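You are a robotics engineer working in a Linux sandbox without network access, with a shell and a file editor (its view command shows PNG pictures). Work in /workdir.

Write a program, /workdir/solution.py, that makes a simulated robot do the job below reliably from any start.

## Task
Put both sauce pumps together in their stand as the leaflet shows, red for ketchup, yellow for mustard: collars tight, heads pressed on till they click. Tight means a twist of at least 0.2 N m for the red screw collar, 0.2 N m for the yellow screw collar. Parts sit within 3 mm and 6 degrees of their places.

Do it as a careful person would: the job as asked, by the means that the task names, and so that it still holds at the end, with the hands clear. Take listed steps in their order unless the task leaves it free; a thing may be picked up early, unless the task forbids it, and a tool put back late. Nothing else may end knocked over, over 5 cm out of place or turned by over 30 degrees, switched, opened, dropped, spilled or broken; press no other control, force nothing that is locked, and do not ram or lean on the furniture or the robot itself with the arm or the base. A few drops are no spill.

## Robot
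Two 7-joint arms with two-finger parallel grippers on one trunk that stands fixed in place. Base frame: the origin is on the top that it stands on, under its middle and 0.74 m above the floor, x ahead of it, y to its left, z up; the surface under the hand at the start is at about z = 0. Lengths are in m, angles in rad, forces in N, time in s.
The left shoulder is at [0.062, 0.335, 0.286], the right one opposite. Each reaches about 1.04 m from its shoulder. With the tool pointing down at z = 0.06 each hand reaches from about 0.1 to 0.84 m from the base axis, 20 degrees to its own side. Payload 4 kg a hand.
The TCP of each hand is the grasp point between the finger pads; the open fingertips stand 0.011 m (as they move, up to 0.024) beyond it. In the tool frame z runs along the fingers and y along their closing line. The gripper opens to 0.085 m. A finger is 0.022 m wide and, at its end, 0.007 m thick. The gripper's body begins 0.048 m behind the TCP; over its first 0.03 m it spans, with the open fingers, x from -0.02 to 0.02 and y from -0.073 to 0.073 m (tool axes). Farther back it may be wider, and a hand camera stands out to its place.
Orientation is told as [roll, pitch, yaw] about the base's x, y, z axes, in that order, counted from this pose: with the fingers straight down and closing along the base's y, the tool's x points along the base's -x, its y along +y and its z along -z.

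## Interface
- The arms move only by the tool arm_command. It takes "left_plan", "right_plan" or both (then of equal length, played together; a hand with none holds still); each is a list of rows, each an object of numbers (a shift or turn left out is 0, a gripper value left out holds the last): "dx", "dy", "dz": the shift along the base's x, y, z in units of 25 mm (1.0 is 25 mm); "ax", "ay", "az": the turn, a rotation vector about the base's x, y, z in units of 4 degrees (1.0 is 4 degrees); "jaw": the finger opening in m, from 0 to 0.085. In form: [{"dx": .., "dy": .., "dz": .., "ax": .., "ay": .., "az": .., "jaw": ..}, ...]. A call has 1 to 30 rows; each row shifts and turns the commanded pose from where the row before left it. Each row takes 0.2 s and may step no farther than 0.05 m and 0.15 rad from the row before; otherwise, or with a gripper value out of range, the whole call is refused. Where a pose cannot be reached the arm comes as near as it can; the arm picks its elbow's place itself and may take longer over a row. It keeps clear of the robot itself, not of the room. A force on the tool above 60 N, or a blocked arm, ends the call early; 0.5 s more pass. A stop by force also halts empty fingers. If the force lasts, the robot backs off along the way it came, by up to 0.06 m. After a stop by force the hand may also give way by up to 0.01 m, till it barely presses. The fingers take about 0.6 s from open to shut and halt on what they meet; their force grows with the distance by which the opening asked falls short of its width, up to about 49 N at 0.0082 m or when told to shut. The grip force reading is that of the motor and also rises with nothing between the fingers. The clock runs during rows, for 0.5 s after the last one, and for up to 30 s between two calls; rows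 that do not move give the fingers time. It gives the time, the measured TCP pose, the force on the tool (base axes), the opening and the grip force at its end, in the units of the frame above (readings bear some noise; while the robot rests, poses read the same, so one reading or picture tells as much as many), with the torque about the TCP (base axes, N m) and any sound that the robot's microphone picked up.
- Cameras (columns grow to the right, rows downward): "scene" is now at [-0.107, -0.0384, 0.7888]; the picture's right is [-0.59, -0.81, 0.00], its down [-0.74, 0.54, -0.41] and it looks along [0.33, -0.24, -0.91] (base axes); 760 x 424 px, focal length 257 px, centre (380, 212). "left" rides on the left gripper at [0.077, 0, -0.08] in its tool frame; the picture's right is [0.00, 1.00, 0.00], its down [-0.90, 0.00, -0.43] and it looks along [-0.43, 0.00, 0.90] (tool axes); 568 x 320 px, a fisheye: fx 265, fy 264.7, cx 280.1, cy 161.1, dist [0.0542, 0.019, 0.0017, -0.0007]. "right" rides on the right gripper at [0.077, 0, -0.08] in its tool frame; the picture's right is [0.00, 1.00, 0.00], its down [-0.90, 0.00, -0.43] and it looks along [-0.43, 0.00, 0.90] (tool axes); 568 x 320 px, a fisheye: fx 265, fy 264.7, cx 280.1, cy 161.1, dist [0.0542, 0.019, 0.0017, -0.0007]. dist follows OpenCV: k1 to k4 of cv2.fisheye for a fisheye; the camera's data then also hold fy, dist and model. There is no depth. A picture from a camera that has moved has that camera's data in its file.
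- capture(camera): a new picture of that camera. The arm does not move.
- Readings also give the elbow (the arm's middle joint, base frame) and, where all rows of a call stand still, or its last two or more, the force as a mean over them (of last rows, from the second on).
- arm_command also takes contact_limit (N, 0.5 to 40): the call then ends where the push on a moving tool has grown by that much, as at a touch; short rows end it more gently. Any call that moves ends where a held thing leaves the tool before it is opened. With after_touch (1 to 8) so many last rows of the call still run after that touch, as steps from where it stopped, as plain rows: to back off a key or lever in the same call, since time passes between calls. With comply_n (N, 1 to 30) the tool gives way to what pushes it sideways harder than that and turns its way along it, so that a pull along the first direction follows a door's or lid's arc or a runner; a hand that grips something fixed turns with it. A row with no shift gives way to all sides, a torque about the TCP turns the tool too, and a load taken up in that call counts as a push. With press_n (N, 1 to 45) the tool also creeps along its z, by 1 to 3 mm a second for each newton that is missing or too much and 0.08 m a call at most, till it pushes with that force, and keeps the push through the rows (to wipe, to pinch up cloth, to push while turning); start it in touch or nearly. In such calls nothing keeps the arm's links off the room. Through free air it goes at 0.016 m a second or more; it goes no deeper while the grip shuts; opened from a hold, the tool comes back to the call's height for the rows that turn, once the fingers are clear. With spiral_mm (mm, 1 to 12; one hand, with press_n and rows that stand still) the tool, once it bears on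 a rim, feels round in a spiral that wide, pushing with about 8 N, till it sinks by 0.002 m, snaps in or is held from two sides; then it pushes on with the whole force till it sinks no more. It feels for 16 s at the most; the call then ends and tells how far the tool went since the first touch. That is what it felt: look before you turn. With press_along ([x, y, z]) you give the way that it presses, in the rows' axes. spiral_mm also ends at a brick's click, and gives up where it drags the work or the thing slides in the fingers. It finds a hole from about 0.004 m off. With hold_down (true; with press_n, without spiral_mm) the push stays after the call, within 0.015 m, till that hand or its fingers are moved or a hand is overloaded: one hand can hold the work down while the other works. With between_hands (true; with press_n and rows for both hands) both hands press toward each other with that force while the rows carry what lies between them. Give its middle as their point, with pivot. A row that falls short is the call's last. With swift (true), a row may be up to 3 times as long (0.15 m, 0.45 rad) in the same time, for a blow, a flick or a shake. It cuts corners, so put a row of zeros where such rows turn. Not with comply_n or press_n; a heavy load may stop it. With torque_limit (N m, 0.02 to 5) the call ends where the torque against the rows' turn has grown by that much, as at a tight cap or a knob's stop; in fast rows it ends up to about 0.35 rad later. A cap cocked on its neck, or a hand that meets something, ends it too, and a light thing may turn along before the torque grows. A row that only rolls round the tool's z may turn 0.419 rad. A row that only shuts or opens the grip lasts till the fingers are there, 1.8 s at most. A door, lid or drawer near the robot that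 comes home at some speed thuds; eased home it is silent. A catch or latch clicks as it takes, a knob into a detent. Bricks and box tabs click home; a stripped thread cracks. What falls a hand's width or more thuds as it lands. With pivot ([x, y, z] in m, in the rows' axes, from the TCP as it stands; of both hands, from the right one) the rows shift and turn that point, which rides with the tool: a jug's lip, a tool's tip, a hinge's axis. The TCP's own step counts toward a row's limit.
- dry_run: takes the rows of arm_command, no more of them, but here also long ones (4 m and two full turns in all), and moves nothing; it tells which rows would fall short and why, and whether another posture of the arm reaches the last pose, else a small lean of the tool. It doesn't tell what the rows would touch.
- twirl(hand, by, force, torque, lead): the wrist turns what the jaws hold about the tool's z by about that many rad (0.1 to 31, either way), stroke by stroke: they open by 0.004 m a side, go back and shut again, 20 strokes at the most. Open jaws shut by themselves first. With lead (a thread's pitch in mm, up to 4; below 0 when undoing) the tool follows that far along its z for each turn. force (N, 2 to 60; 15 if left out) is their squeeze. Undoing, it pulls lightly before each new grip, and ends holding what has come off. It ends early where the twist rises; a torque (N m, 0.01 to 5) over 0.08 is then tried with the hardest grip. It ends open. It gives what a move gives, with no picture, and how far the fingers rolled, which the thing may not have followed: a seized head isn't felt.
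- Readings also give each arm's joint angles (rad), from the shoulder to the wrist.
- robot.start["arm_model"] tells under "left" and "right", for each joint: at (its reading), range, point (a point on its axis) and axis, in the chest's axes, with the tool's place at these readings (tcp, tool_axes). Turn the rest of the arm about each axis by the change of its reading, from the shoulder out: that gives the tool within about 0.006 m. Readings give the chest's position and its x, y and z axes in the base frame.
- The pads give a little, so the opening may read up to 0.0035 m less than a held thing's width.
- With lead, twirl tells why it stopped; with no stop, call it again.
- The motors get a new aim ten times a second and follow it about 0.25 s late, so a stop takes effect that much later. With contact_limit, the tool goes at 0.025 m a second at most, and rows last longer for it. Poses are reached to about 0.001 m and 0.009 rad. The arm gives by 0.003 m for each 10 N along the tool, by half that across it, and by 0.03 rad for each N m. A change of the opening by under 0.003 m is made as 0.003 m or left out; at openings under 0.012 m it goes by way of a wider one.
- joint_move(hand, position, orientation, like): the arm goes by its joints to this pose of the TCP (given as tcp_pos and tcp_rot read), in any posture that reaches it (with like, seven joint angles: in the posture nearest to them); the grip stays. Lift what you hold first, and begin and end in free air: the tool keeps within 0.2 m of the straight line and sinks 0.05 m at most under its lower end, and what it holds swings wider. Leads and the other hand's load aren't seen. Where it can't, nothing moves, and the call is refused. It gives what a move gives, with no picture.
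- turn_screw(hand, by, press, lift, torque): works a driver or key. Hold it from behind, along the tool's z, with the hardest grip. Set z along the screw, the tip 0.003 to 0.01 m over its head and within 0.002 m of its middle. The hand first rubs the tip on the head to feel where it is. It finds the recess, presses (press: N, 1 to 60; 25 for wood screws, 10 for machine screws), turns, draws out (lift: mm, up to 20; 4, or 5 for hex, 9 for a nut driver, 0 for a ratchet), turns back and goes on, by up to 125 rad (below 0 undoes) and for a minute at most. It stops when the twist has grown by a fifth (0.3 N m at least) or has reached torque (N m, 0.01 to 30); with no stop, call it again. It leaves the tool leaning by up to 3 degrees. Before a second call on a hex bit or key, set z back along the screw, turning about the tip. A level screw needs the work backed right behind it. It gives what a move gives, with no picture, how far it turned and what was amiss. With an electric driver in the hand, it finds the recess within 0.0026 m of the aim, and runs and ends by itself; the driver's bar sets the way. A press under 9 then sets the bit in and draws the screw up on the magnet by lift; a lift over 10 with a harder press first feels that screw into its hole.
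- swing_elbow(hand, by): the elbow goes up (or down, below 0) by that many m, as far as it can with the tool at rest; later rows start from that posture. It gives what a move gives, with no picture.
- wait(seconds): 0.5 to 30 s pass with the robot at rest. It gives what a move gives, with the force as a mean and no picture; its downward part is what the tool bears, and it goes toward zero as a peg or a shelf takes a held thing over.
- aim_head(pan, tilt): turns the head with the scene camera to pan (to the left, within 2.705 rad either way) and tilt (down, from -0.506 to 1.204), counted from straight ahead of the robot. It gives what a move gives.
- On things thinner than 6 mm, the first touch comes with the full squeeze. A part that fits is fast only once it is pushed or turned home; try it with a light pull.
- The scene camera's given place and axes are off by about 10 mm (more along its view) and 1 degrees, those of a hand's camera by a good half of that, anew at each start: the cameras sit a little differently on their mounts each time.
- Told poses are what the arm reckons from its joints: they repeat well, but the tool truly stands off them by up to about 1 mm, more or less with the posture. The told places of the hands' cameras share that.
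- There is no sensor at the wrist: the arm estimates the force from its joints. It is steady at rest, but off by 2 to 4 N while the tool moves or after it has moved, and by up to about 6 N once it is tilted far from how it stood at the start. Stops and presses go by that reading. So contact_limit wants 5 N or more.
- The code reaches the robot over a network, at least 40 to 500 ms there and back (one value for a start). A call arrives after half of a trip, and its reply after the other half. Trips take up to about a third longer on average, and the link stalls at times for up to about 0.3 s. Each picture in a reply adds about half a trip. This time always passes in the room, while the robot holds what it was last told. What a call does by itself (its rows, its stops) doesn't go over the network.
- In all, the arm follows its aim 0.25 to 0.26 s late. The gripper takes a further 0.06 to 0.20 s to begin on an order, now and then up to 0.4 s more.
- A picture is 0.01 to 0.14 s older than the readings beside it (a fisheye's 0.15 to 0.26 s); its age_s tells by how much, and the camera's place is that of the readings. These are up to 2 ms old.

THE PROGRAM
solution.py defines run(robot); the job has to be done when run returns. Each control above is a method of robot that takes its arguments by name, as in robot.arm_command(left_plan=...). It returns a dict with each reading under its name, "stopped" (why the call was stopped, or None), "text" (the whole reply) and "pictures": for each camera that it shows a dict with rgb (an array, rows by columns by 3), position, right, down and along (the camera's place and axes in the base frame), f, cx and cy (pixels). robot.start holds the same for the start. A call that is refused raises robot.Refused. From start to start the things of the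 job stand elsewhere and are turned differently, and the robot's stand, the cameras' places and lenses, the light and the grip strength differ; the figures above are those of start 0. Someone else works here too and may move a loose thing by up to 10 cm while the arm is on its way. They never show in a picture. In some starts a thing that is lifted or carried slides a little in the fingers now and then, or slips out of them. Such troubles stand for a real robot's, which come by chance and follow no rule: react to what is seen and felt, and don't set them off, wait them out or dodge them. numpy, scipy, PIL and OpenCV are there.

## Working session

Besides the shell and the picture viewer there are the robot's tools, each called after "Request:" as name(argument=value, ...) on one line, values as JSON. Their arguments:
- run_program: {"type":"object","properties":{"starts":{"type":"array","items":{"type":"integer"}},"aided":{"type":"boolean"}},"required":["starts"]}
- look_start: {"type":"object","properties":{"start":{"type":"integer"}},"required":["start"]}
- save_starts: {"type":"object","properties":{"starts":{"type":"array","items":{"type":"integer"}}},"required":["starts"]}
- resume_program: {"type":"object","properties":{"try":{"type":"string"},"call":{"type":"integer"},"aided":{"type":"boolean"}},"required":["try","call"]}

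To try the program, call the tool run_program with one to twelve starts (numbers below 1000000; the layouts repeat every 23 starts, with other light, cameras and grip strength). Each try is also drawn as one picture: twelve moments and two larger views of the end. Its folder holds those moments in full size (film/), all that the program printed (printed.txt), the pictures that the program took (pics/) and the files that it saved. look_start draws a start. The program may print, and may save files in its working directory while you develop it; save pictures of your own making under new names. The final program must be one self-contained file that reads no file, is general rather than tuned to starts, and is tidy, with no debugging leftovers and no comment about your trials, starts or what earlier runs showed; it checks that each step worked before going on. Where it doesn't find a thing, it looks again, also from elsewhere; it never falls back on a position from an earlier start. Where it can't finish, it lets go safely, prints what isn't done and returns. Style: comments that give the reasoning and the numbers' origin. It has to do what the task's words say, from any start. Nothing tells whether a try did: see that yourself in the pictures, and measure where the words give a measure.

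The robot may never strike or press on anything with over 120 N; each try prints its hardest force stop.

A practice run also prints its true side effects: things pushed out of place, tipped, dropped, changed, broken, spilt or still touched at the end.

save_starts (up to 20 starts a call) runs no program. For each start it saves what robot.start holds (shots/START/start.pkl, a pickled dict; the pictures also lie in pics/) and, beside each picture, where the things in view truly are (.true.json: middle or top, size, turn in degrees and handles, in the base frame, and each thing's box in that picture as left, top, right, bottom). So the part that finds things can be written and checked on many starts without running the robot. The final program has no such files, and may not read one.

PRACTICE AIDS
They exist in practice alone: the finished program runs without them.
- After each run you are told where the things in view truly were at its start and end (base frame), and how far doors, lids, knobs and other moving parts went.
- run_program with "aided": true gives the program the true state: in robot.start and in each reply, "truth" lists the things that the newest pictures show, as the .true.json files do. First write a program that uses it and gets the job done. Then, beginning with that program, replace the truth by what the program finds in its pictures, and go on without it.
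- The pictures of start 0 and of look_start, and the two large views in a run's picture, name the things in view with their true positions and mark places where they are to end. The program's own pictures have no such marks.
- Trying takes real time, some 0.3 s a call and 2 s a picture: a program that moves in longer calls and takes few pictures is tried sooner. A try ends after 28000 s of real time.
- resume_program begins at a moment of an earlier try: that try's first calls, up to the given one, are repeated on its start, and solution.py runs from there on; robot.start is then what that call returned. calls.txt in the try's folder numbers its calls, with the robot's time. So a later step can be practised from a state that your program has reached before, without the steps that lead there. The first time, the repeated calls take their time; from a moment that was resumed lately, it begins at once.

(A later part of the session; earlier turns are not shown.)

```bash
cd /workdir && cat src/70_counter.py dev/log.py dev/lib.py dev/build.sh dev/ed.py; cat dev/rec.py
```

```text
# ---------------------------------------------------------------- keeping track of what is on the counter

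REACH = np.array([(-0.1, -0.8), (1.2, 0.8)])  # the corners of what the two arms can reach
TRAVEL_HEIGHT = 0.125  # over the tallest loose part: a barrel that stands on a board
MOUNT_SPREAD = np.r_[5 * MM, 5 * MM, 10 * MM, [0.6 * DEG] * 3]  # how far a hand camera sits off its told pose
FOUND, FAINT = 0.3, 0.15  # the share of its edges that bears a thing out, and the share that is worth a closer look
# The survey's pictures, from 0.43 m up: (heading from the shoulder toward the other arm, distance, slant).
SWEEP = ((-24, 0.72, 15), (3, 0.8, 20), (27, 0.82, 20), (50, 0.68, 15), (70, 0.42, 12),
         (40, 0.36, 3), (5, 0.36, 3), (-35, 0.36, 3))
# Large things are looked for first, so that their edges aren't taken for small ones.
SEARCH_ORDER = (("leaflet",), ("stand", "board", "jar", "lid"), ("head", "barrel"), ("collar", "plunger"),
                ("spring", "ball"))


class Counter:
    """Finds the things. Each is either in cell.things, in a hand, or in `lost` with its last pose as a hint."""

    def __init__(self, cell):
        self.cell, self.sweeps = cell, 0
        self.lost = [Thing(LEAFLET), Thing(STAND)]
        for sauce in SAUCES:
            self.lost += [Thing(BOARDS[0], None, "blue"), Thing(JAR), Thing(BARREL), Thing(BALL),
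                          Thing(SPRING, None, "wire"), *(Thing(kind, None, sauce) for kind in (LID, PLUNGER, COLLAR, HEAD))]
        self.hinted = []  # the lost things that have not yet been looked for round their hints
        self.mirages = []  # (kind, point) where a closer look showed nothing
        self.footprints = []  # points on which things have been seen to stand
        self.touched = set()  # what the fingers have closed on, or tried to

    def others(self, *things):
        return [thing for thing in self.cell.things if thing not in things]

    def lose(self, thing):
        self.cell.things = self.others(thing)
        self.lost.append(thing)
        self.hinted.append(thing)

    # ---- taking pictures

    def sweep(self):
        """Pictures of the whole counter from both hands; each sweep from a little elsewhere."""
        views, shift = [], (0, 11, -9, 5)[self.sweeps % 4]
        self.sweeps += 1
        for hand in self.cell.hands:
            hand.other.park()
            for heading, distance, lean in SWEEP:
                heading = -np.sign(hand.arm.shoulder[1]) * (heading + shift) * DEG
                target = hand.arm.shoulder * [1, 1, 0] + turn(heading * EZ) @ EX * distance
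                changes = np.array(list(itertools.product((0, 10, -10), (0, -20, 20))))
                poses = [camera_pose(target, slant(heading, angle), 0.43 / np.cos(angle), roll)
                         for angle, roll in (changes + (lean, 0)) * DEG]
                with contextlib.suppress(Trouble):  # the pictures overlap, so one may be left out
                    hand.travel(*hand.best_of(poses, np.abs(changes) @ (0.6, 0.25)))
                    views.append(hand.look())
        return views

    def look_round(self, hand, point, count, distance=0.26, slants=(35, 20), seen=(), subject=()):
        """Pictures of a point from directions well apart, till there are `count` with those already seen."""
        hand.other.park()
        views, hiding = list(seen), [thing for thing in self.others(*subject) if thing.distance(point) > 0.005]
        directions = [(slant(heading * DEG, lean * DEG), 2 * k)
                      for k, lean in enumerate(slants) for heading in range(0, 360, 30)]
        directions = [(direction, cost) for direction, cost in directions
                      if not any(thing.crossed(point, point - distance * direction) > 0 for thing in [MAST, *hiding])]
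        for _ in range(count + 3):
            if len(views) >= count:
                break
            options = []
            for direction, cost in directions:
                nearest = min((np.arccos(direction @ unit(point - view.pose.p) - 1e-9) for view in views), default=1)
                if nearest > 0.5 * slants[0] * DEG:
                    poses = [camera_pose(point, direction, distance, roll * DEG) for roll in range(0, 360, 60)]
                    options += [(pose, cost + 4 * pose.axis[2] - 12 * min(nearest, 0.75)) for pose in poses]
            with contextlib.suppress(Trouble):
                hand.travel(*hand.best_of([pose for pose, _ in options], [cost for _, cost in options]))
                views.append(hand.look())
        return views

    # ---- finding

    def calibrate(self, views):
        """A first correction of both hand cameras, from the things that their colours give away."""
        cameras = [hand.camera for hand in self.cell.hands]
        for camera in cameras:
            balance(camera, views)
        for view in views:
            view.develop()
        leaflet = Chart(views, *REACH, [MAST], 0.006).guesses(Thing(LEAFLET), Pose(), 1)
        chart = Chart(views, *REACH, [MAST, *leaflet], 0.006)
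        marks = chart.guesses(Thing(Kind("plate", BOARDS[0].solids[:1], 2), None, "blue"), Pose(), 2)
        marks += [guess for sauce in SAUCES for guess in chart.guesses(Thing(LID, None, sauce), Pose(), 1)]
        self.refine(marks, spread(10, 0.1, 0.1, 8), views, leaflet, (12, 8, 6, 4, 3, 2), MOUNT_SPREAD)

    def refine(self, things, slack, views, others, reaches, mount_slack):
        fit([([thing], slack) for thing in things], views, others, reaches,
            {hand.camera: mount_slack for hand in self.cell.hands})
        for view in views:
            view.develop()

    def gather(self, views, low, high, follow_up=True):
        """Look for the lost things in these views of a patch of the counter. Faint signs of them become hints."""
        for names in SEARCH_ORDER:
            wanted = [thing for thing in self.lost if thing.kind.name in names]
            chart = wanted and Chart(views, low, high, [MAST, *self.cell.things])
            for name in sorted({str(thing) for thing in wanted}, key=lambda name: (names.index(name.split()[-1]), name)):
                alike, known = [thing for thing in wanted if str(thing) == name], [MAST, *self.cell.things]
                # A steel ball mirrors the board, so it hardly shows; but it is kept on the board's tee.
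                likely = tees(known) if name == "ball" and not set(alike) <= self.touched else ()
                found = [(share, seen) for share, seen in identify(chart, alike[0], known, len(alike) + 1, likely)
                         if not any(kind is seen.kind and np.linalg.norm(seen.middle - point) < 0.015 and share < 0.5
                                    for kind, point in self.mirages)]
                for share, seen in found[:len(alike)]:
                    thing = min(alike, key=lambda thing: np.linalg.norm(thing.middle - seen.middle))
                    alike.remove(thing)
                    if share >= FOUND:
                        thing.kind, thing.pose = seen.kind, seen.pose
                        self.lost.remove(thing)
                        self.cell.things.append(thing)
                        self.footprints.append(thing.skin[thing.skin[:, 2] < 0.02])
                    elif share >= FAINT and follow_up:
                        thing.pose = seen.pose
                        self.hinted.append(thing)

    def survey(self):
        """Find all things, and with them how the cameras truly sit. Returns the stand."""
        for hand in self.cell.hands:
            hand.glide(hand.aim.shifted(max(BLIND_HEIGHT + 0.05 - hand.pose.p[2], 0) * EZ))
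        views = self.sweep()
        self.calibrate(views)
        self.gather(views, *REACH)
        if any(thing.kind.radius > 0.05 for thing in self.lost):  # only with these known can the hands go lower
            self.gather(self.sweep(), *REACH)
        stand = next((thing for thing in self.cell.things if thing.kind is STAND), None)
        if stand is None:
            raise Trouble("the stand was not found")
        self.cell.floor = TRAVEL_HEIGHT
        # Near pictures with the tool turned all ways tell a camera's shift from its tilt.
        for hand in self.cell.hands[::-1]:
            views += self.look_round(hand, stand.middle, 4, 0.27, subject=[stand])
        flat = [thing for thing in self.cell.things if thing.kind in (STAND, *BOARDS, JAR, LID) and thing.pose.tilt < DEG]
        self.refine(flat, spread(3, 0.1, 0.1, 2), views, self.others(*flat), (4, 3, 2, 1.5, 1.5), MOUNT_SPREAD / 2)
        for thing in self.others(*flat):
            if thing.kind is not LEAFLET:
                thing.pose = measure(thing, views, self.others(thing), (3, 2, 1.5))[0].pose
        self.search_nearby()
        return stand

    def search_nearby(self):
        """Look round the places where things were lost; someone moves a thing by 0.1 m at most."""
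        while self.hinted:
            thing, views = self.hinted[-1], []
            point = thing.middle * [1, 1, 0] + 0.02 * EZ
            for hand in sorted(self.cell.hands, key=lambda hand: hand.remoteness(point)):
                if thing in self.lost:
                    views += self.look_round(hand, point, 4, 0.33, (25, 38, 10))
                    self.gather(views, point - 0.21, point + 0.21, follow_up=False)
            if thing in self.lost:
                self.mirages.append((thing.kind, thing.middle))
            self.hinted.pop()

    def search_everywhere(self):
        self.gather(self.sweep(), *REACH)
        self.search_nearby()

    # ---- checking

    def review(self, thing, views):
        """Refit a loose thing to new pictures. Returns False if they speak against its being there."""
        fitted, share, n = measure(thing, views, self.others(thing))
        before, n_before = support(thing, views, self.others(thing))
        if share >= max(FOUND, before - 0.1) and n >= 12:
            thing.pose = fitted.pose
        return max(share, before) >= FOUND or n_before < 12

    def strays(self, things, view):
        """Those of the things that a picture should show clearly, and doesn't."""
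        scores = [(thing, *support(thing, [view], self.others(thing))) for thing in things]
        return [thing for thing, share, n in scores if n >= 30 and share < 0.2 and not self.review(thing, [view])]

    def free_spots(self, part, near):
        """Clear places on the counter, the nearest first. Between things there is sure to be counter."""
        things = self.others(part)
        points = np.mgrid[0.1:0.9:0.02, -0.6:0.6:0.02, 0:1].reshape(3, -1).T
        points = points[Delaunay(np.vstack(self.footprints)[:, :2]).find_simplex(points[:, :2]) >= 0]
        room = np.min([thing.distance(points + z * EZ) for thing in [MAST, *things] for z in (0.005, 0.05, 0.1)], 0)
        room -= np.linalg.norm(part.kind.skin[:, :2], axis=1).max()
        stretch = np.min([np.abs(np.linalg.norm((points - hand.arm.shoulder)[:, :2], axis=1) - 0.48)
                          for hand in self.cell.hands], 0)
        cost = np.linalg.norm(points - near, axis=1) + 4 * (stretch - 0.15).clip(0) - 6 * room.clip(None, 0.055)
        spots = []
        for point in points[np.argsort(cost)][room[np.argsort(cost)] > 0.005]:
            if len(spots) < 4 and all(np.linalg.norm(point - other) > 0.07 for other in [part.middle * [1, 1, 0], *spots]):
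                spots.append(point)
        return spots


# dev only: a log of what the program believes, beside the truth when the run is aided
import time as _time
_LOG = open('log.txt', 'w'); _TRUTH = {}; _CELL = []
def _v(x, k=1000, d=1): return '[' + ' '.join(f'{a:.{d}f}' for a in np.ravel(x) * k) + ']'
def log(*a):
    c = _CELL[0]; print(f"{c.readings['t']:.0f}s #{c.calls} v{getattr(c, 'count', -1)}", *a, file=_LOG, flush=True)
_call = Cell.call
def _logged_call(self, name, **k):
    if not _CELL: _CELL.append(self); self.calls = 0
    self.calls += 1
    try: r = _call(self, name, **k)
    except Trouble:
        if name == 'joint_move': log('    refused', k['hand'], 'from', _v(self.readings[k['hand'] + '_joint angles'], 1, 3), 'to', _v(k['like'], 1, 3), 'other', _v(self.readings[HANDS[k['hand'] == HANDS[0]] + '_joint angles'], 1, 3))
        raise
    if r.get('truth'): _TRUTH['now'] = r['truth']
    if r.get('stopped') or r.get('heard'): log('   ', name, {a: b for a, b in k.items() if 'plan' not in a and a not in ('position', 'orientation', 'like')}, 'STOP', str(r.get('stopped')).split(';')[0][-60:], 'HEARD', r.get('heard'), *[_v(r[h + '_contact_force'], 1) for h in HANDS if h + '_plan' in k or k.get('hand') == h])
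    return r
Cell.call = _logged_call
def _true(part, pose=None):
    pose = pose or part.pose
    mid = pose([0, -.0305 if part.kind is HEAD else 0, part.kind.height / 2])
    c = [t for t in _TRUTH.get('now', []) if t['name'].split()[-1] == part.kind.name and (part.colour not in SAUCES or part.colour in t['name'])]
    if not c: return ''
    t = min(c, key=lambda t: np.linalg.norm(t['centre'] - mid))
    return f"err{_v(mid - t['centre'])} tilt {pose.tilt / DEG:.1f}/{t['tilt']}" + (f" yaw {pose.yaw / DEG:.1f}/{t['yaw']}" if part.kind.symmetry else '')
def _wrap(cls, name, after=None, before=None):
    f = getattr(cls, name)
    def g(*a, **k):
        s = before(*a, **k) if before else None
        r = f(*a, **k)
        if after: after(r, s, *a, **k)
        return r
    setattr(cls, name, g)
def _six(P): return _v(P.p) + _v(turn_vector(P.R), 1 / DEG)
def _lean(v): return f'{np.arccos(np.clip(-v.tool.axis[2], -1, 1)) / DEG:.0f}'
_wrap(Counter, 'survey', lambda r, s, self: log('survey', 'stand', _six(r.pose), 'mounts', *[_six(h.camera.mount) for h in self.cell.hands], 'lost', *self.lost))
_wrap(Counter, 'gather', lambda r, s, self, *a, **k: log('gather', len(s), 'wanted; lost', *self.lost, *([f'| {t} {_v(t.middle, d=0)} {t.pose.tilt / DEG:.0f}' for t in s if t not in self.lost] if len(s) < 8 else [])), lambda self, *a, **k: list(self.lost))
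def _rev(r, s, self, t, views):
    sh, n = support(t, views, self.others(t)); log('  review', t, r, f'{sh:.2f}/{n:.0f}', 'moved', _v(t.middle - s), _true(t))
_wrap(Counter, 'review', _rev, lambda self, t, v: t.middle)
_wrap(Job, 'step', None, lambda self, k, s: log('=====', s, k.name, f'cpu {_time.process_time():.0f}'))
_wrap(Job, 'take', lambda r, s, self, v: log(' taken, gap', _v(v.hand.gap)), lambda self, v: log(' take', v.part, v.hand.name, _v(v.part.middle, d=0), 'lean', _lean(v), f'cost {v.cost:.0f} grip {v.grip.cost:.0f} open {v.opening * 1000:.0f}'))
_wrap(Job, 'leave', None, lambda self, v: log(' leave', v.hand.load, 'at', v.place.host, _v(v.place.pose.p, d=0), 'lean', _lean(v), f'drop {v.drop * 1000:.0f}'))
def _load(r, s, self, h, view):
    t = h.load.at(h.pose @ h.hold); sh, n = support(t, [view], self.cell.things)
    log('  load', f'{sh:.2f}/{n:.0f}', 'moved', _v(h.hold(t.kind.middle) - s(t.kind.middle)), _v(turn_vector(h.hold.R @ s.R.T), 1 / DEG), _true(t))
_wrap(Job, 'review_load', _load, lambda self, h, v: h.hold)
def _host(r, s, self, host, views, *part):
    sh, n = support(r, views, [*part, *self.counter.others(host, *part)])
    log('  host', r, f'{sh:.2f}/{n:.0f}', 'moved', _v(r.pose.p - host.pose.p), f'{(r.pose.yaw - host.pose.yaw) / DEG:.1f}', _true(r))
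_wrap(Job, 'sight_host', _host)
_wrap(Job, 'lower', lambda r, s, self, h, goal, v: log('  lower', r, 'from', s, 'to', _v(h.pose.p - goal.p), 'F', _v(h.read('contact_force'), 1)), lambda self, h, goal, v: _v(h.pose.p - goal.p) + _v(turn_vector(h.pose.R @ goal.R.T), 1 / DEG) + ' M' + _v(h.read('moment'), 1, 2))
_wrap(Hand, 'push', lambda r, s, h, f, **k: log('   push', f, *k, s, 'moved', _v(h.pose.p - h._p0), 'F', _v(h.read('contact_force'), 1)), lambda h, f, **k: (setattr(h, '_p0', h.pose.p), 'F' + _v(h.read('contact_force'), 1) + ' M' + _v(h.read('moment'), 1, 2))[1])
_wrap(Job, 'inspect', lambda r, s, self, h, part, place, *a: log('  inspect', part, r and _six(r), r and _true(part, place.pose @ r)))
_wrap(Job, 'press', lambda h, s, self, head: log('  pressed', self.cell.heard))
_wrap(Job, 'point_spout', None, lambda self, *a: log('  point_spout'))
_init = Trouble.__init__
def _trouble(self, *a):
    _init(self, *a)
    if _CELL: log('TROUBLE', *a)
Trouble.__init__ = _trouble
import sys,pickle,glob,time,json,os; sys.path.insert(0,'/workdir/dev')
from mont import mont
for _f in sorted(glob.glob('/workdir/src/*.py')): exec(compile(open(_f).read(),_f,'exec'))
np.set_printoptions(precision=3,suppress=True,linewidth=170)
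def six(x): return Pose(np.array(x[:3])*MM,turn(np.array(x[3:6])*DEG))
def start_of(n): return pickle.load(open(f'/workdir/shots/{n%23}/start.pkl','rb'))
def tool_of(last,h): return Pose(last[h+'_tcp_pos'],Rotation.from_euler('xyz',last[h+'_tcp_rot']).as_matrix()@TOOL_DOWN)
_arms={}
def bulk_of(last,cam):
    out=[]
    for h in HANDS:
        if h not in _arms: _arms[h]=Arm(start_of(0),h)
        P=tool_of(last,h); A=_arms[h]
        out+=[carried(gripper(min(max(last[h+'_finger_gap'],0),.085)),P.p[None],P.R[None])[0],A.link_balls(np.array(last[h+'_joint angles']))[0,:None if h!=cam else -4],[[*A.shoulder[:2],z,.048] for z in np.arange(.04,.3,.03)]]
    return np.vstack(out)
def cams_of(mounts=None):
    C={n:Camera(n) for n in ('left','right','scene')}
    for n,m in (mounts or {}).items(): C[n].mount=m
    return C
def load(f,C=None):
    d=pickle.load(open(f,'rb')); cam=d['camera']
    if C is None:
        C=cams_of({cam:Pose(*d['mount'])} if d['mount'] else None); C[cam].gains=d.get('gains',C[cam].gains)
    v=View(d['pic'],C[cam],bulk_of(d['last'],cam))
    v.name=f; v.data=d; return v
def views_of(run,mounts=None,cams=HANDS,bal=True,n=None):
    C=cams_of(mounts)
    vs=[v for v in (load(f,C) for f in sorted(glob.glob(f'/workdir/runs/{run}/v???.pkl'))[:n]) if v.camera.name in cams]
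    if bal:
        for c in cams: balance(C[c],vs[:16])
        for v in vs: v.develop()
    return vs
def shown(v): return (v.rgb[:,:,::-1]*(.6+.4*v.free[...,None])).astype(np.uint8)
M3={'right':six([-0.95,-0.38,-7.33,.93,.08,.73]),'left':six([6.07,.88,-1.09,-.19,-.01,-.14])}
C3=cams_of(M3)
def load_old(f,cam='right'):
    d=pickle.load(open(f,'rb')); v=View(d['pic'],C3[cam],bulk_of(d['last'],cam)); v.name=f; v.data=d; return v
def crop(v,things,others=(),z=4,pad=10,reach=2,draw=True):
    things=[t for t in things if v.faces(t)]
    if not things: return np.zeros((10,10,3),np.uint8)
    uv=np.vstack([v.project(t.pose(t.kind.skin)) for t in things])
    lo,hi=np.maximum(uv.min(0)-pad,0).astype(int),np.minimum(uv.max(0)+pad,v.size).astype(int)
    if (hi-lo).min()<3: return np.zeros((10,10,3),np.uint8)
    if z>20: z=z/(hi-lo).max()
    im=cv2.resize(shown(v)[lo[1]:hi[1],lo[0]:hi[0]],None,fx=z,fy=z,interpolation=cv2.INTER_CUBIC)
    for t in things if draw else ():
        P,px,ac,lit,inner=visible_edges(t,v,[o for o in [*things,*others] if o is not t])
        if not len(P): continue
        o,c=find_edges(v,t.colour,px,ac,lit,inner,reach)
        for a,b,w in zip(px,px+o[:,None]*ac,c):
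            A=tuple(((a-lo+.5)*z-.5).round().astype(int).tolist()); B=tuple(((b-lo+.5)*z-.5).round().astype(int).tolist())
            if w>.3: cv2.line(im,A,B,(0,200,0),1)
            cv2.circle(im,A,1,(255,60,0) if w>.3 else (255,0,255),-1)
    return im
BOARD=BOARDS[0]
NAMES={'sauce jar':'JAR','jar lid':'LID','pump barrel':'BARREL','valve ball':'BALL','pump spring':'SPRING','plunger':'PLUNGER','screw collar':'COLLAR','pump head':'HEAD','drying board':'BOARD','leaflet':'LEAFLET'}
def from_truth(t):
    n=t['name']; col=n.split()[0] if n.split()[0] in SAUCES else None
    k=globals().get(NAMES.get(n[len(col)+1:] if col else n,'_none'))
    if k is None: return None
    col=col or {'SPRING':'wire','BOARD':'blue'}.get(k.name.upper())
    R=turn(EZ*t['yaw']*DEG)
    c=np.array([0,-.0305 if k is HEAD else 0,t['size'][2]/2])
    th=Thing(k,Pose(np.array(t['centre'])-R@c,R),col); th.true_tilt=t['tilt']; th.true_centre=np.array(t['centre']); return th
def truth_things(tr): return [x for x in map(from_truth,tr) if x]
RUNS={int(r.split('start')[1])%23:r.split('/')[-1] for r in sorted(glob.glob('/workdir/runs/01[345]_start*'))}
def all_truth(vs):
    T=[]
    for v in vs:
        for t in truth_things(v.data['truth'] or []):
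            if not any(o.kind is t.kind and np.linalg.norm(o.pose.p-t.pose.p)<.01 for o in T): T.append(t)
    for t in T:
        if t.kind is BOARD:
            b=[t.pose.local(o.middle) for o in T if o.kind is BALL and np.linalg.norm(o.middle-t.middle)<.07]
            if b and b[0][0]<0 or not b and support(Thing(BOARDS[1],t.pose,'blue'),vs)[0]>support(t,vs)[0]: t.kind=BOARDS[1]
    return T
def to_six(P): return np.r_[P.p/MM,turn_vector(P.R)/DEG]
def mount_of(vs,cam):
    v=[v for v in vs if v.camera.name==cam][0]; return v.told.inverse()@v.pose
def cal_views(L):
    m=pickle.load(open('/workdir/tmp/mounts.pkl','rb'))[L]; return views_of(RUNS[L],{c:six(x) for c,x in m.items()})
def cams(vs): return list({v.camera.name:v.camera for v in vs}.values())
def truth_all(L,vs):
    ST=pickle.load(open('/workdir/tmp/stands.pkl','rb')); T=all_truth(vs)+[Thing(STAND,Pose(*ST[L]).shifted(-ST[L][0][2]*EZ))]; T[-1].true_tilt=0; return T
def best_views(vs,t,n,b=8): return sorted([v for v in vs if v.faces(t) and v.shows(v.project(t.middle[None]),b)[0]],key=lambda v:np.linalg.norm(v.pose.p-t.middle))[:n]
KINDS={k.name:k for k in (*STEPS,STAND,LEAFLET,BOARDS[0])}
def things_of(v): return [Thing(KINDS[n],Pose(p,R),c) for n,c,p,R in v.data['things']]
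def held_of(v):
    for h,(n,c,p,R) in v.data['holds'].items(): return Thing(KINDS[n],tool_of(v.data['last'],h)@Pose(p,R),c)
def logged(run,pat):
    import re
    return [(f[:-7]+f'v{int(l.split()[2][1:]):03d}.pkl',l) for f in sorted(glob.glob(f'/workdir/runs/{run}/log.txt')) for l in open(f) if re.search(pat,l)]
def nearest_truth(v,t):
    T=[x for x in truth_things(v.data['truth'] or []) if x.kind is t.kind]
    return min(T,key=lambda x:np.linalg.norm(x.true_centre-t.middle)) if T else None
def tile(ims,cols,out='/workdir/tmp/a.png'):
    h,w=max(i.shape[0] for i in ims),max(i.shape[1] for i in ims); im=np.zeros((h*-(-len(ims)//cols),w*cols,3),np.uint8)
    for k,i in enumerate(ims): im[k//cols*h:k//cols*h+i.shape[0],k%cols*w:k%cols*w+i.shape[1]]=i
    cv2.imwrite(out,im)
def around(v,p,r,z,things=(),raw=False):
    c=v.project(p); M=np.array([[z,0,z*(r-c[0])],[0,z,z*(r-c[1])]]); im=cv2.warpAffine(v.rgb[:,:,::-1] if raw else shown(v),M,(int(2*r*z),)*2,flags=cv2.INTER_CUBIC)
    for t in things:
        for a in visible_edges(t,v,())[1]: cv2.circle(im,tuple((a*z+M[:,2]).round().astype(int).tolist()),1,(0,0,255),-1)
    return im
#!/bin/bash
# build.sh [final]  -> solution.py with (or without) the dev recorder and log
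cd /workdir; if [ "$1" = final ]; then cat src/*.py > solution.py; else cat src/*.py dev/rec.py dev/log.py $2 > solution.py; fi; python3 -m py_compile solution.py && wc -l solution.py
def sub(f,a,b,n=1):
    f='/workdir/'+f; s=open(f).read(); assert s.count(a)>=1,(f,a); open(f,'w').write(s.replace(a,b) if n==0 else s.replace(a,b,n))
def between(f,a,b,new):
    f='/workdir/'+f; s=open(f).read(); i=s.index(a); j=s.index(b,i) if b else len(s); open(f,'w').write(s[:i]+new+s[j:])


# dev only: record every picture with the readings
import pickle as _pk
_photo = Cell.photograph
def _rec(self, camera):
    cap = self.robot.capture
    box_ = {}
    class _R:
        def __getattr__(s, k): return getattr(robot0, k)
        def capture(s, **k):
            box_['r'] = cap(**k); return box_['r']
    robot0, self.robot = self.robot, _R()
    try: v = _photo(self, camera)
    finally: self.robot = robot0
    self.count = getattr(self, 'count', -1) + 1
    pic = dict(box_['r']['pictures'][camera.name]); pic['rgb'] = np.array(pic['rgb'], np.uint8)
    v.name = f'v{self.count:03d}'
    _pk.dump(dict(pic=pic, camera=camera.name, last={k: x for k, x in self.readings.items() if k not in ('pictures', 'text')}, truth=box_['r'].get('truth'),
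                  mount=(camera.mount.p, camera.mount.R), gains=camera.gains,
                  things=[(t.kind.name, t.colour, t.pose.p, t.pose.R) for t in self.things],
                  holds={h.name: (h.load.kind.name, h.load.colour, h.hold.p, h.hold.R) for h in self.hands if h.load}), open(v.name + '.pkl', 'wb'))
    return v
Cell.photograph = _rec
```

```bash
cd /workdir && ls runs | tail -8; for s in 72 73; do echo "--- $s"; awk '/===== red plunger/{p=1} p' runs/017_start$s/log.txt | head -42 | cut -c1-190; done
```

```text
016_start49
016_start52
016_start60
017_start72
017_start73
017_start76
017_start80
017_start86
--- 72
781s #498 v105 ===== red plunger cpu 67
781s #498 v105  take red plunger right [357 96 33] lean 0 cost 0 grip 0 open 30
787s #501 v106   review red plunger True 0.84/80 moved [0.1 -0.2 0.0] err[0.8 -0.1 -0.0] tilt 0.0/0
790s #504 v107   review red plunger True 0.91/117 moved [0.5 0.5 0.0] err[1.3 0.5 0.0] tilt 0.0/0
795s #508 v108   review red plunger True 0.87/117 moved [-0.4 -0.2 0.0] err[0.9 0.3 0.0] tilt 0.0/0
802s #514 v109   load 0.65/77 moved [-0.2 -0.0 -0.1] [0.1 -0.0 0.0] err[1.1 0.0 -0.2] tilt 0.1/0
802s #514 v109  taken, gap [10.8]
802s #514 v109  leave red plunger at barrel [450 -2 110] lean 0 drop 0
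806s #518 v110   load 0.66/77 moved [0.1 0.1 -0.0] [-0.1 0.0 -0.0] err[0.9 -0.1 -0.0] tilt 0.3/0
806s #518 v110   host barrel 0.89/41 moved [1.3 1.4 -0.2] 0.4 err[-0.2 0.4 0.2] tilt 0.1/0
808s #521 v111   load 0.64/79 moved [0.1 0.0 -0.0] [0.0 0.1 -0.0] err[0.5 -0.4 -0.4] tilt 0.4/0
808s #521 v111   host barrel 0.88/41 moved [1.0 1.2 0.0] 0.4 err[-0.6 0.4 0.5] tilt 0.2/0
815s #524 v111     arm_command {'contact_limit': 14} STOP hand): the force on the tool changed by as much as was asked HEARD None [-0.7 -0.8 1.8]
832s #525 v111    push 17 spiral_mm F[-0.7 -0.8 1.8] M[0.07 0.11 0.03] moved [2.6 3.7 -4.1] F [-5.0 -0.2 8.0]
832s #525 v111   lower False from [-0.1 -0.1 23.3][-0.0 -0.1 0.2] M[0.00 -0.14 -0.07] to [2.5 4.0 11.1] F [-5.0 -0.2 8.0]
834s #528 v112   load 0.69/79 moved [-0.3 0.0 -0.0] [0.0 -0.1 -0.0] err[1.0 -0.2 -0.4] tilt 0.4/0
834s #528 v112   host barrel 0.03/40 moved [0.4 0.5 0.4] 0.3 err[-2.2 1.5 -11.2] tilt 0.1/2
841s #532 v112     arm_command {'contact_limit': 14} STOP hand): the force on the tool changed by as much as was asked HEARD None [-0.9 0.0 1.0]
858s #533 v112    push 17 spiral_mm F[-0.9 0.0 1.0] M[-0.03 0.04 -0.02] moved [-4.6 3.4 -2.7] F [0.3 -3.1 10.6]
858s #533 v112   lower False from [0.4 0.2 19.4][-0.1 -0.7 -0.2] M[0.17 0.11 -0.10] to [-4.0 3.3 6.7] F [0.3 -3.1 10.6]
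860s #536 v113   load 0.61/75 moved [-1.2 0.0 -0.1] [0.0 -0.7 -0.0] err[1.8 -1.1 -0.8] tilt 0.2/0
860s #536 v113   host barrel 0.42/31 moved [0.7 0.4 -0.1] -0.0 err[5.1 0.4 -13.7] tilt 0.0/2
884s #542 v113    push 17 spiral_mm F[-2.9 -2.5 11.6] M[0.07 0.11 0.01] moved [-4.6 -1.0 -5.3] F [-0.1 -0.1 8.9]
884s #542 v113   lower True from [-0.8 0.6 16.5][0.3 0.6 0.0] M[0.01 -0.07 -0.04] to [-4.2 -0.9 0.4] F [-0.1 -0.1 8.9]
896s #552 v115   inspect red plunger [-0.6 1.2 2.9][3.3 0.5 139.8] err[2.7 -0.1 1.8] tilt 2.6/6
917s #564 v119   inspect red plunger [-0.3 2.1 0.7][7.0 -1.4 139.7] err[1.0 0.1 -0.6] tilt 5.5/6
917s #564 v119 TROUBLE the red plunger does not sit in its place
920s #566 v119 ===== red plunger cpu 74
920s #566 v119  take red plunger right [448 -3 143] lean 6 cost 1 grip 0 open 30
924s #569 v120   review red plunger True 0.75/101 moved [-1.6 -2.0 0.7] err[-0.6 -1.9 0.2] tilt 6.2/6
930s #573 v121   review red plunger True 0.71/94 moved [0.9 1.5 2.0] err[0.3 -0.4 2.2] tilt 6.5/6
936s #579 v122   load 0.52/86 moved [-1.2 0.2 7.3] [-0.8 -9.7 -1.9] err[-0.4 -2.6 -5.9] tilt 14.5/6
936s #579 v122  taken, gap [10.8]
936s #579 v122  leave red plunger at barrel [450 -2 110] lean 10 drop 0
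941s #583 v123   load 0.62/87 moved [-0.3 -0.2 -0.0] [0.2 -0.2 1.0] err[0.8 0.5 -5.4] tilt 0.7/8
941s #583 v123   host barrel 0.12/39 moved [0.2 -0.2 0.3] 0.1 err[-1.4 -4.2 -45.3] tilt 0.0/3
943s #586 v124   load 0.75/85 moved [1.7 0.0 -4.3] [0.1 -4.0 4.6] err[2.4 0.9 -1.2] tilt 4.1/7
943s #586 v124   host barrel 0.12/40 moved [-0.5 -0.1 -0.2] 0.2 err[-2.2 -2.1 -29.8] tilt 0.0/2
951s #590 v124   lower True from [-0.4 0.1 23.1][-0.0 0.1 -0.1] M[0.04 0.01 -0.06] to [0.2 -0.1 0.6] F [-1.3 -1.4 5.3]
962s #599 v126   inspect red plunger [-0.2 -0.4 0.1][-2.1 5.9 14.4] err[-0.4 -0.8 -1.1] tilt 6.2/7
982s #611 v130   inspect red plunger [-1.4 0.5 0.9][-0.6 7.7 14.3] err[-0.3 -0.9 -0.5] tilt 7.7/7
982s #611 v130 TROUBLE the red plunger does not sit in its place
--- 73
744s #467 v100 ===== red plunger cpu 82
744s #467 v100  take red plunger right [600 63 33] lean 0 cost 0 grip 0 open 30
751s #470 v101   review red plunger True 0.89/80 moved [-0.1 -0.1 -0.0] err[0.8 -1.1 0.0] tilt 0.0/0
754s #473 v102   review red plunger True 0.95/116 moved [0.0 0.4 0.0] err[0.9 -0.7 0.0] tilt 0.0/0
759s #477 v103   review red plunger True 0.93/117 moved [-0.1 -0.2 0.0] err[0.7 -0.9 0.0] tilt 0.0/0
767s #485 v104   load 0.82/79 moved [0.4 0.3 0.0] [-0.2 -0.1 0.1] err[0.1 -0.7 -0.2] tilt 0.2/0
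767s #485 v104  taken, gap [10.9]
767s #485 v104  leave red plunger at barrel [533 -109 110] lean 0 drop 0
773s #489 v105   load 0.76/82 moved [0.0 0.1 -0.0] [0.0 -0.1 0.1] err[0.2 -0.7 0.0] tilt 0.1/1
773s #489 v105   host barrel 0.92/42 moved [-0.8 1.3 0.3] -0.0 err[1.7 -0.6 0.8] tilt 0.1/0
775s #492 v106   load 0.77/81 moved [0.1 -0.0 -0.0] [0.1 0.0 0.0] err[0.8 -0.6 0.3] tilt 0.2/1
775s #492 v106   host barrel 0.90/40 moved [-0.7 1.3 0.3] -0.0 err[1.8 -0.5 0.8] tilt 0.1/0
781s #495 v106     arm_command {'contact_limit': 14} STOP hand): the force on the tool changed by as much as was asked HEARD None [-1.2 -0.1 1.3]
799s #496 v106    push 17 spiral_mm F[-1.2 -0.1 1.3] M[0.01 -0.13 -0.19] moved [4.0 2.7 -4.4] F [-7.2 -1.3 8.1]
799s #496 v106   lower False from [-0.1 -0.0 22.6][0.0 0.3 -0.1] M[0.20 0.07 -0.10] to [3.9 2.6 10.3] F [-7.2 -1.3 8.1]
801s #499 v107   load 0.66/81 moved [-0.7 0.1 -0.0] [-0.2 -0.6 0.0] err[0.6 -1.0 -0.0] tilt 0.7/1
801s #499 v107   host barrel 0.15/42 moved [0.4 -0.5 0.8] -0.0 err[-0.0 -0.4 -8.7] tilt 0.1/1
824s #504 v107    push 17 spiral_mm F[-3.9 0.3 11.8] M[-0.11 0.23 -0.19] moved [-1.1 3.7 -5.3] F [-0.9 -1.6 5.9]
824s #504 v107   lower True from [0.1 0.3 17.7][-0.5 -0.4 -0.3] M[-0.07 0.21 -0.12] to [-0.5 3.5 2.2] F [-0.9 -1.6 5.9]
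834s #513 v109   inspect red plunger [-1.1 0.4 2.7][-0.2 0.5 -40.6] err[-0.4 -2.9 -1.3] tilt 0.5/1
853s #524 v113   inspect red plunger [-1.4 1.2 2.6][0.3 0.9 -40.6] err[-0.0 -2.6 -1.4] tilt 0.9/1
853s #524 v113 TROUBLE the red plunger does not sit in its place
856s #526 v113 ===== red plunger cpu 87
856s #526 v113  take red plunger right [533 -108 146] lean 1 cost 0 grip 0 open 30
862s #529 v114   review red plunger True 0.32/84 moved [0.0 0.0 0.0] err[-0.0 -2.6 -1.4] tilt 0.9/1
865s #532 v115   review red plunger True 0.31/83 moved [0.0 0.0 0.0] err[-0.0 -2.6 -1.4] tilt 0.9/1
869s #536 v116   review red plunger False 0.19/82 moved [0.0 0.0 0.0] err[-0.0 -2.6 -1.4] tilt 0.9/1
869s #536 v116 TROUBLE the red plunger is not where it was
872s #538 v116 ===== red plunger cpu 88
872s #538 v116 TROUBLE the right arm reaches none of the poses
872s #538 v116 TROUBLE the right arm reaches none of the poses
872s #538 v116 TROUBLE the right arm reaches none of the poses
872s #538 v116 TROUBLE the right arm reaches none of the poses
872s #538 v116 TROUBLE the right arm reaches none of the poses
872s #538 v116 TROUBLE the right arm reaches none of the poses
872s #538 v116 TROUBLE the right arm reaches none of the poses
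872s #538 v116 gather 1 wanted; lost red plunger
875s #539 v116 TROUBLE the left arm reaches none of the poses
875s #539 v116 TROUBLE the left arm reaches none of the poses
875s #539 v116 TROUBLE the left arm reaches none of the poses
875s #539 v116 TROUBLE the left arm reaches none of the poses
875s #539 v116 TROUBLE the left arm reaches none of the poses
```

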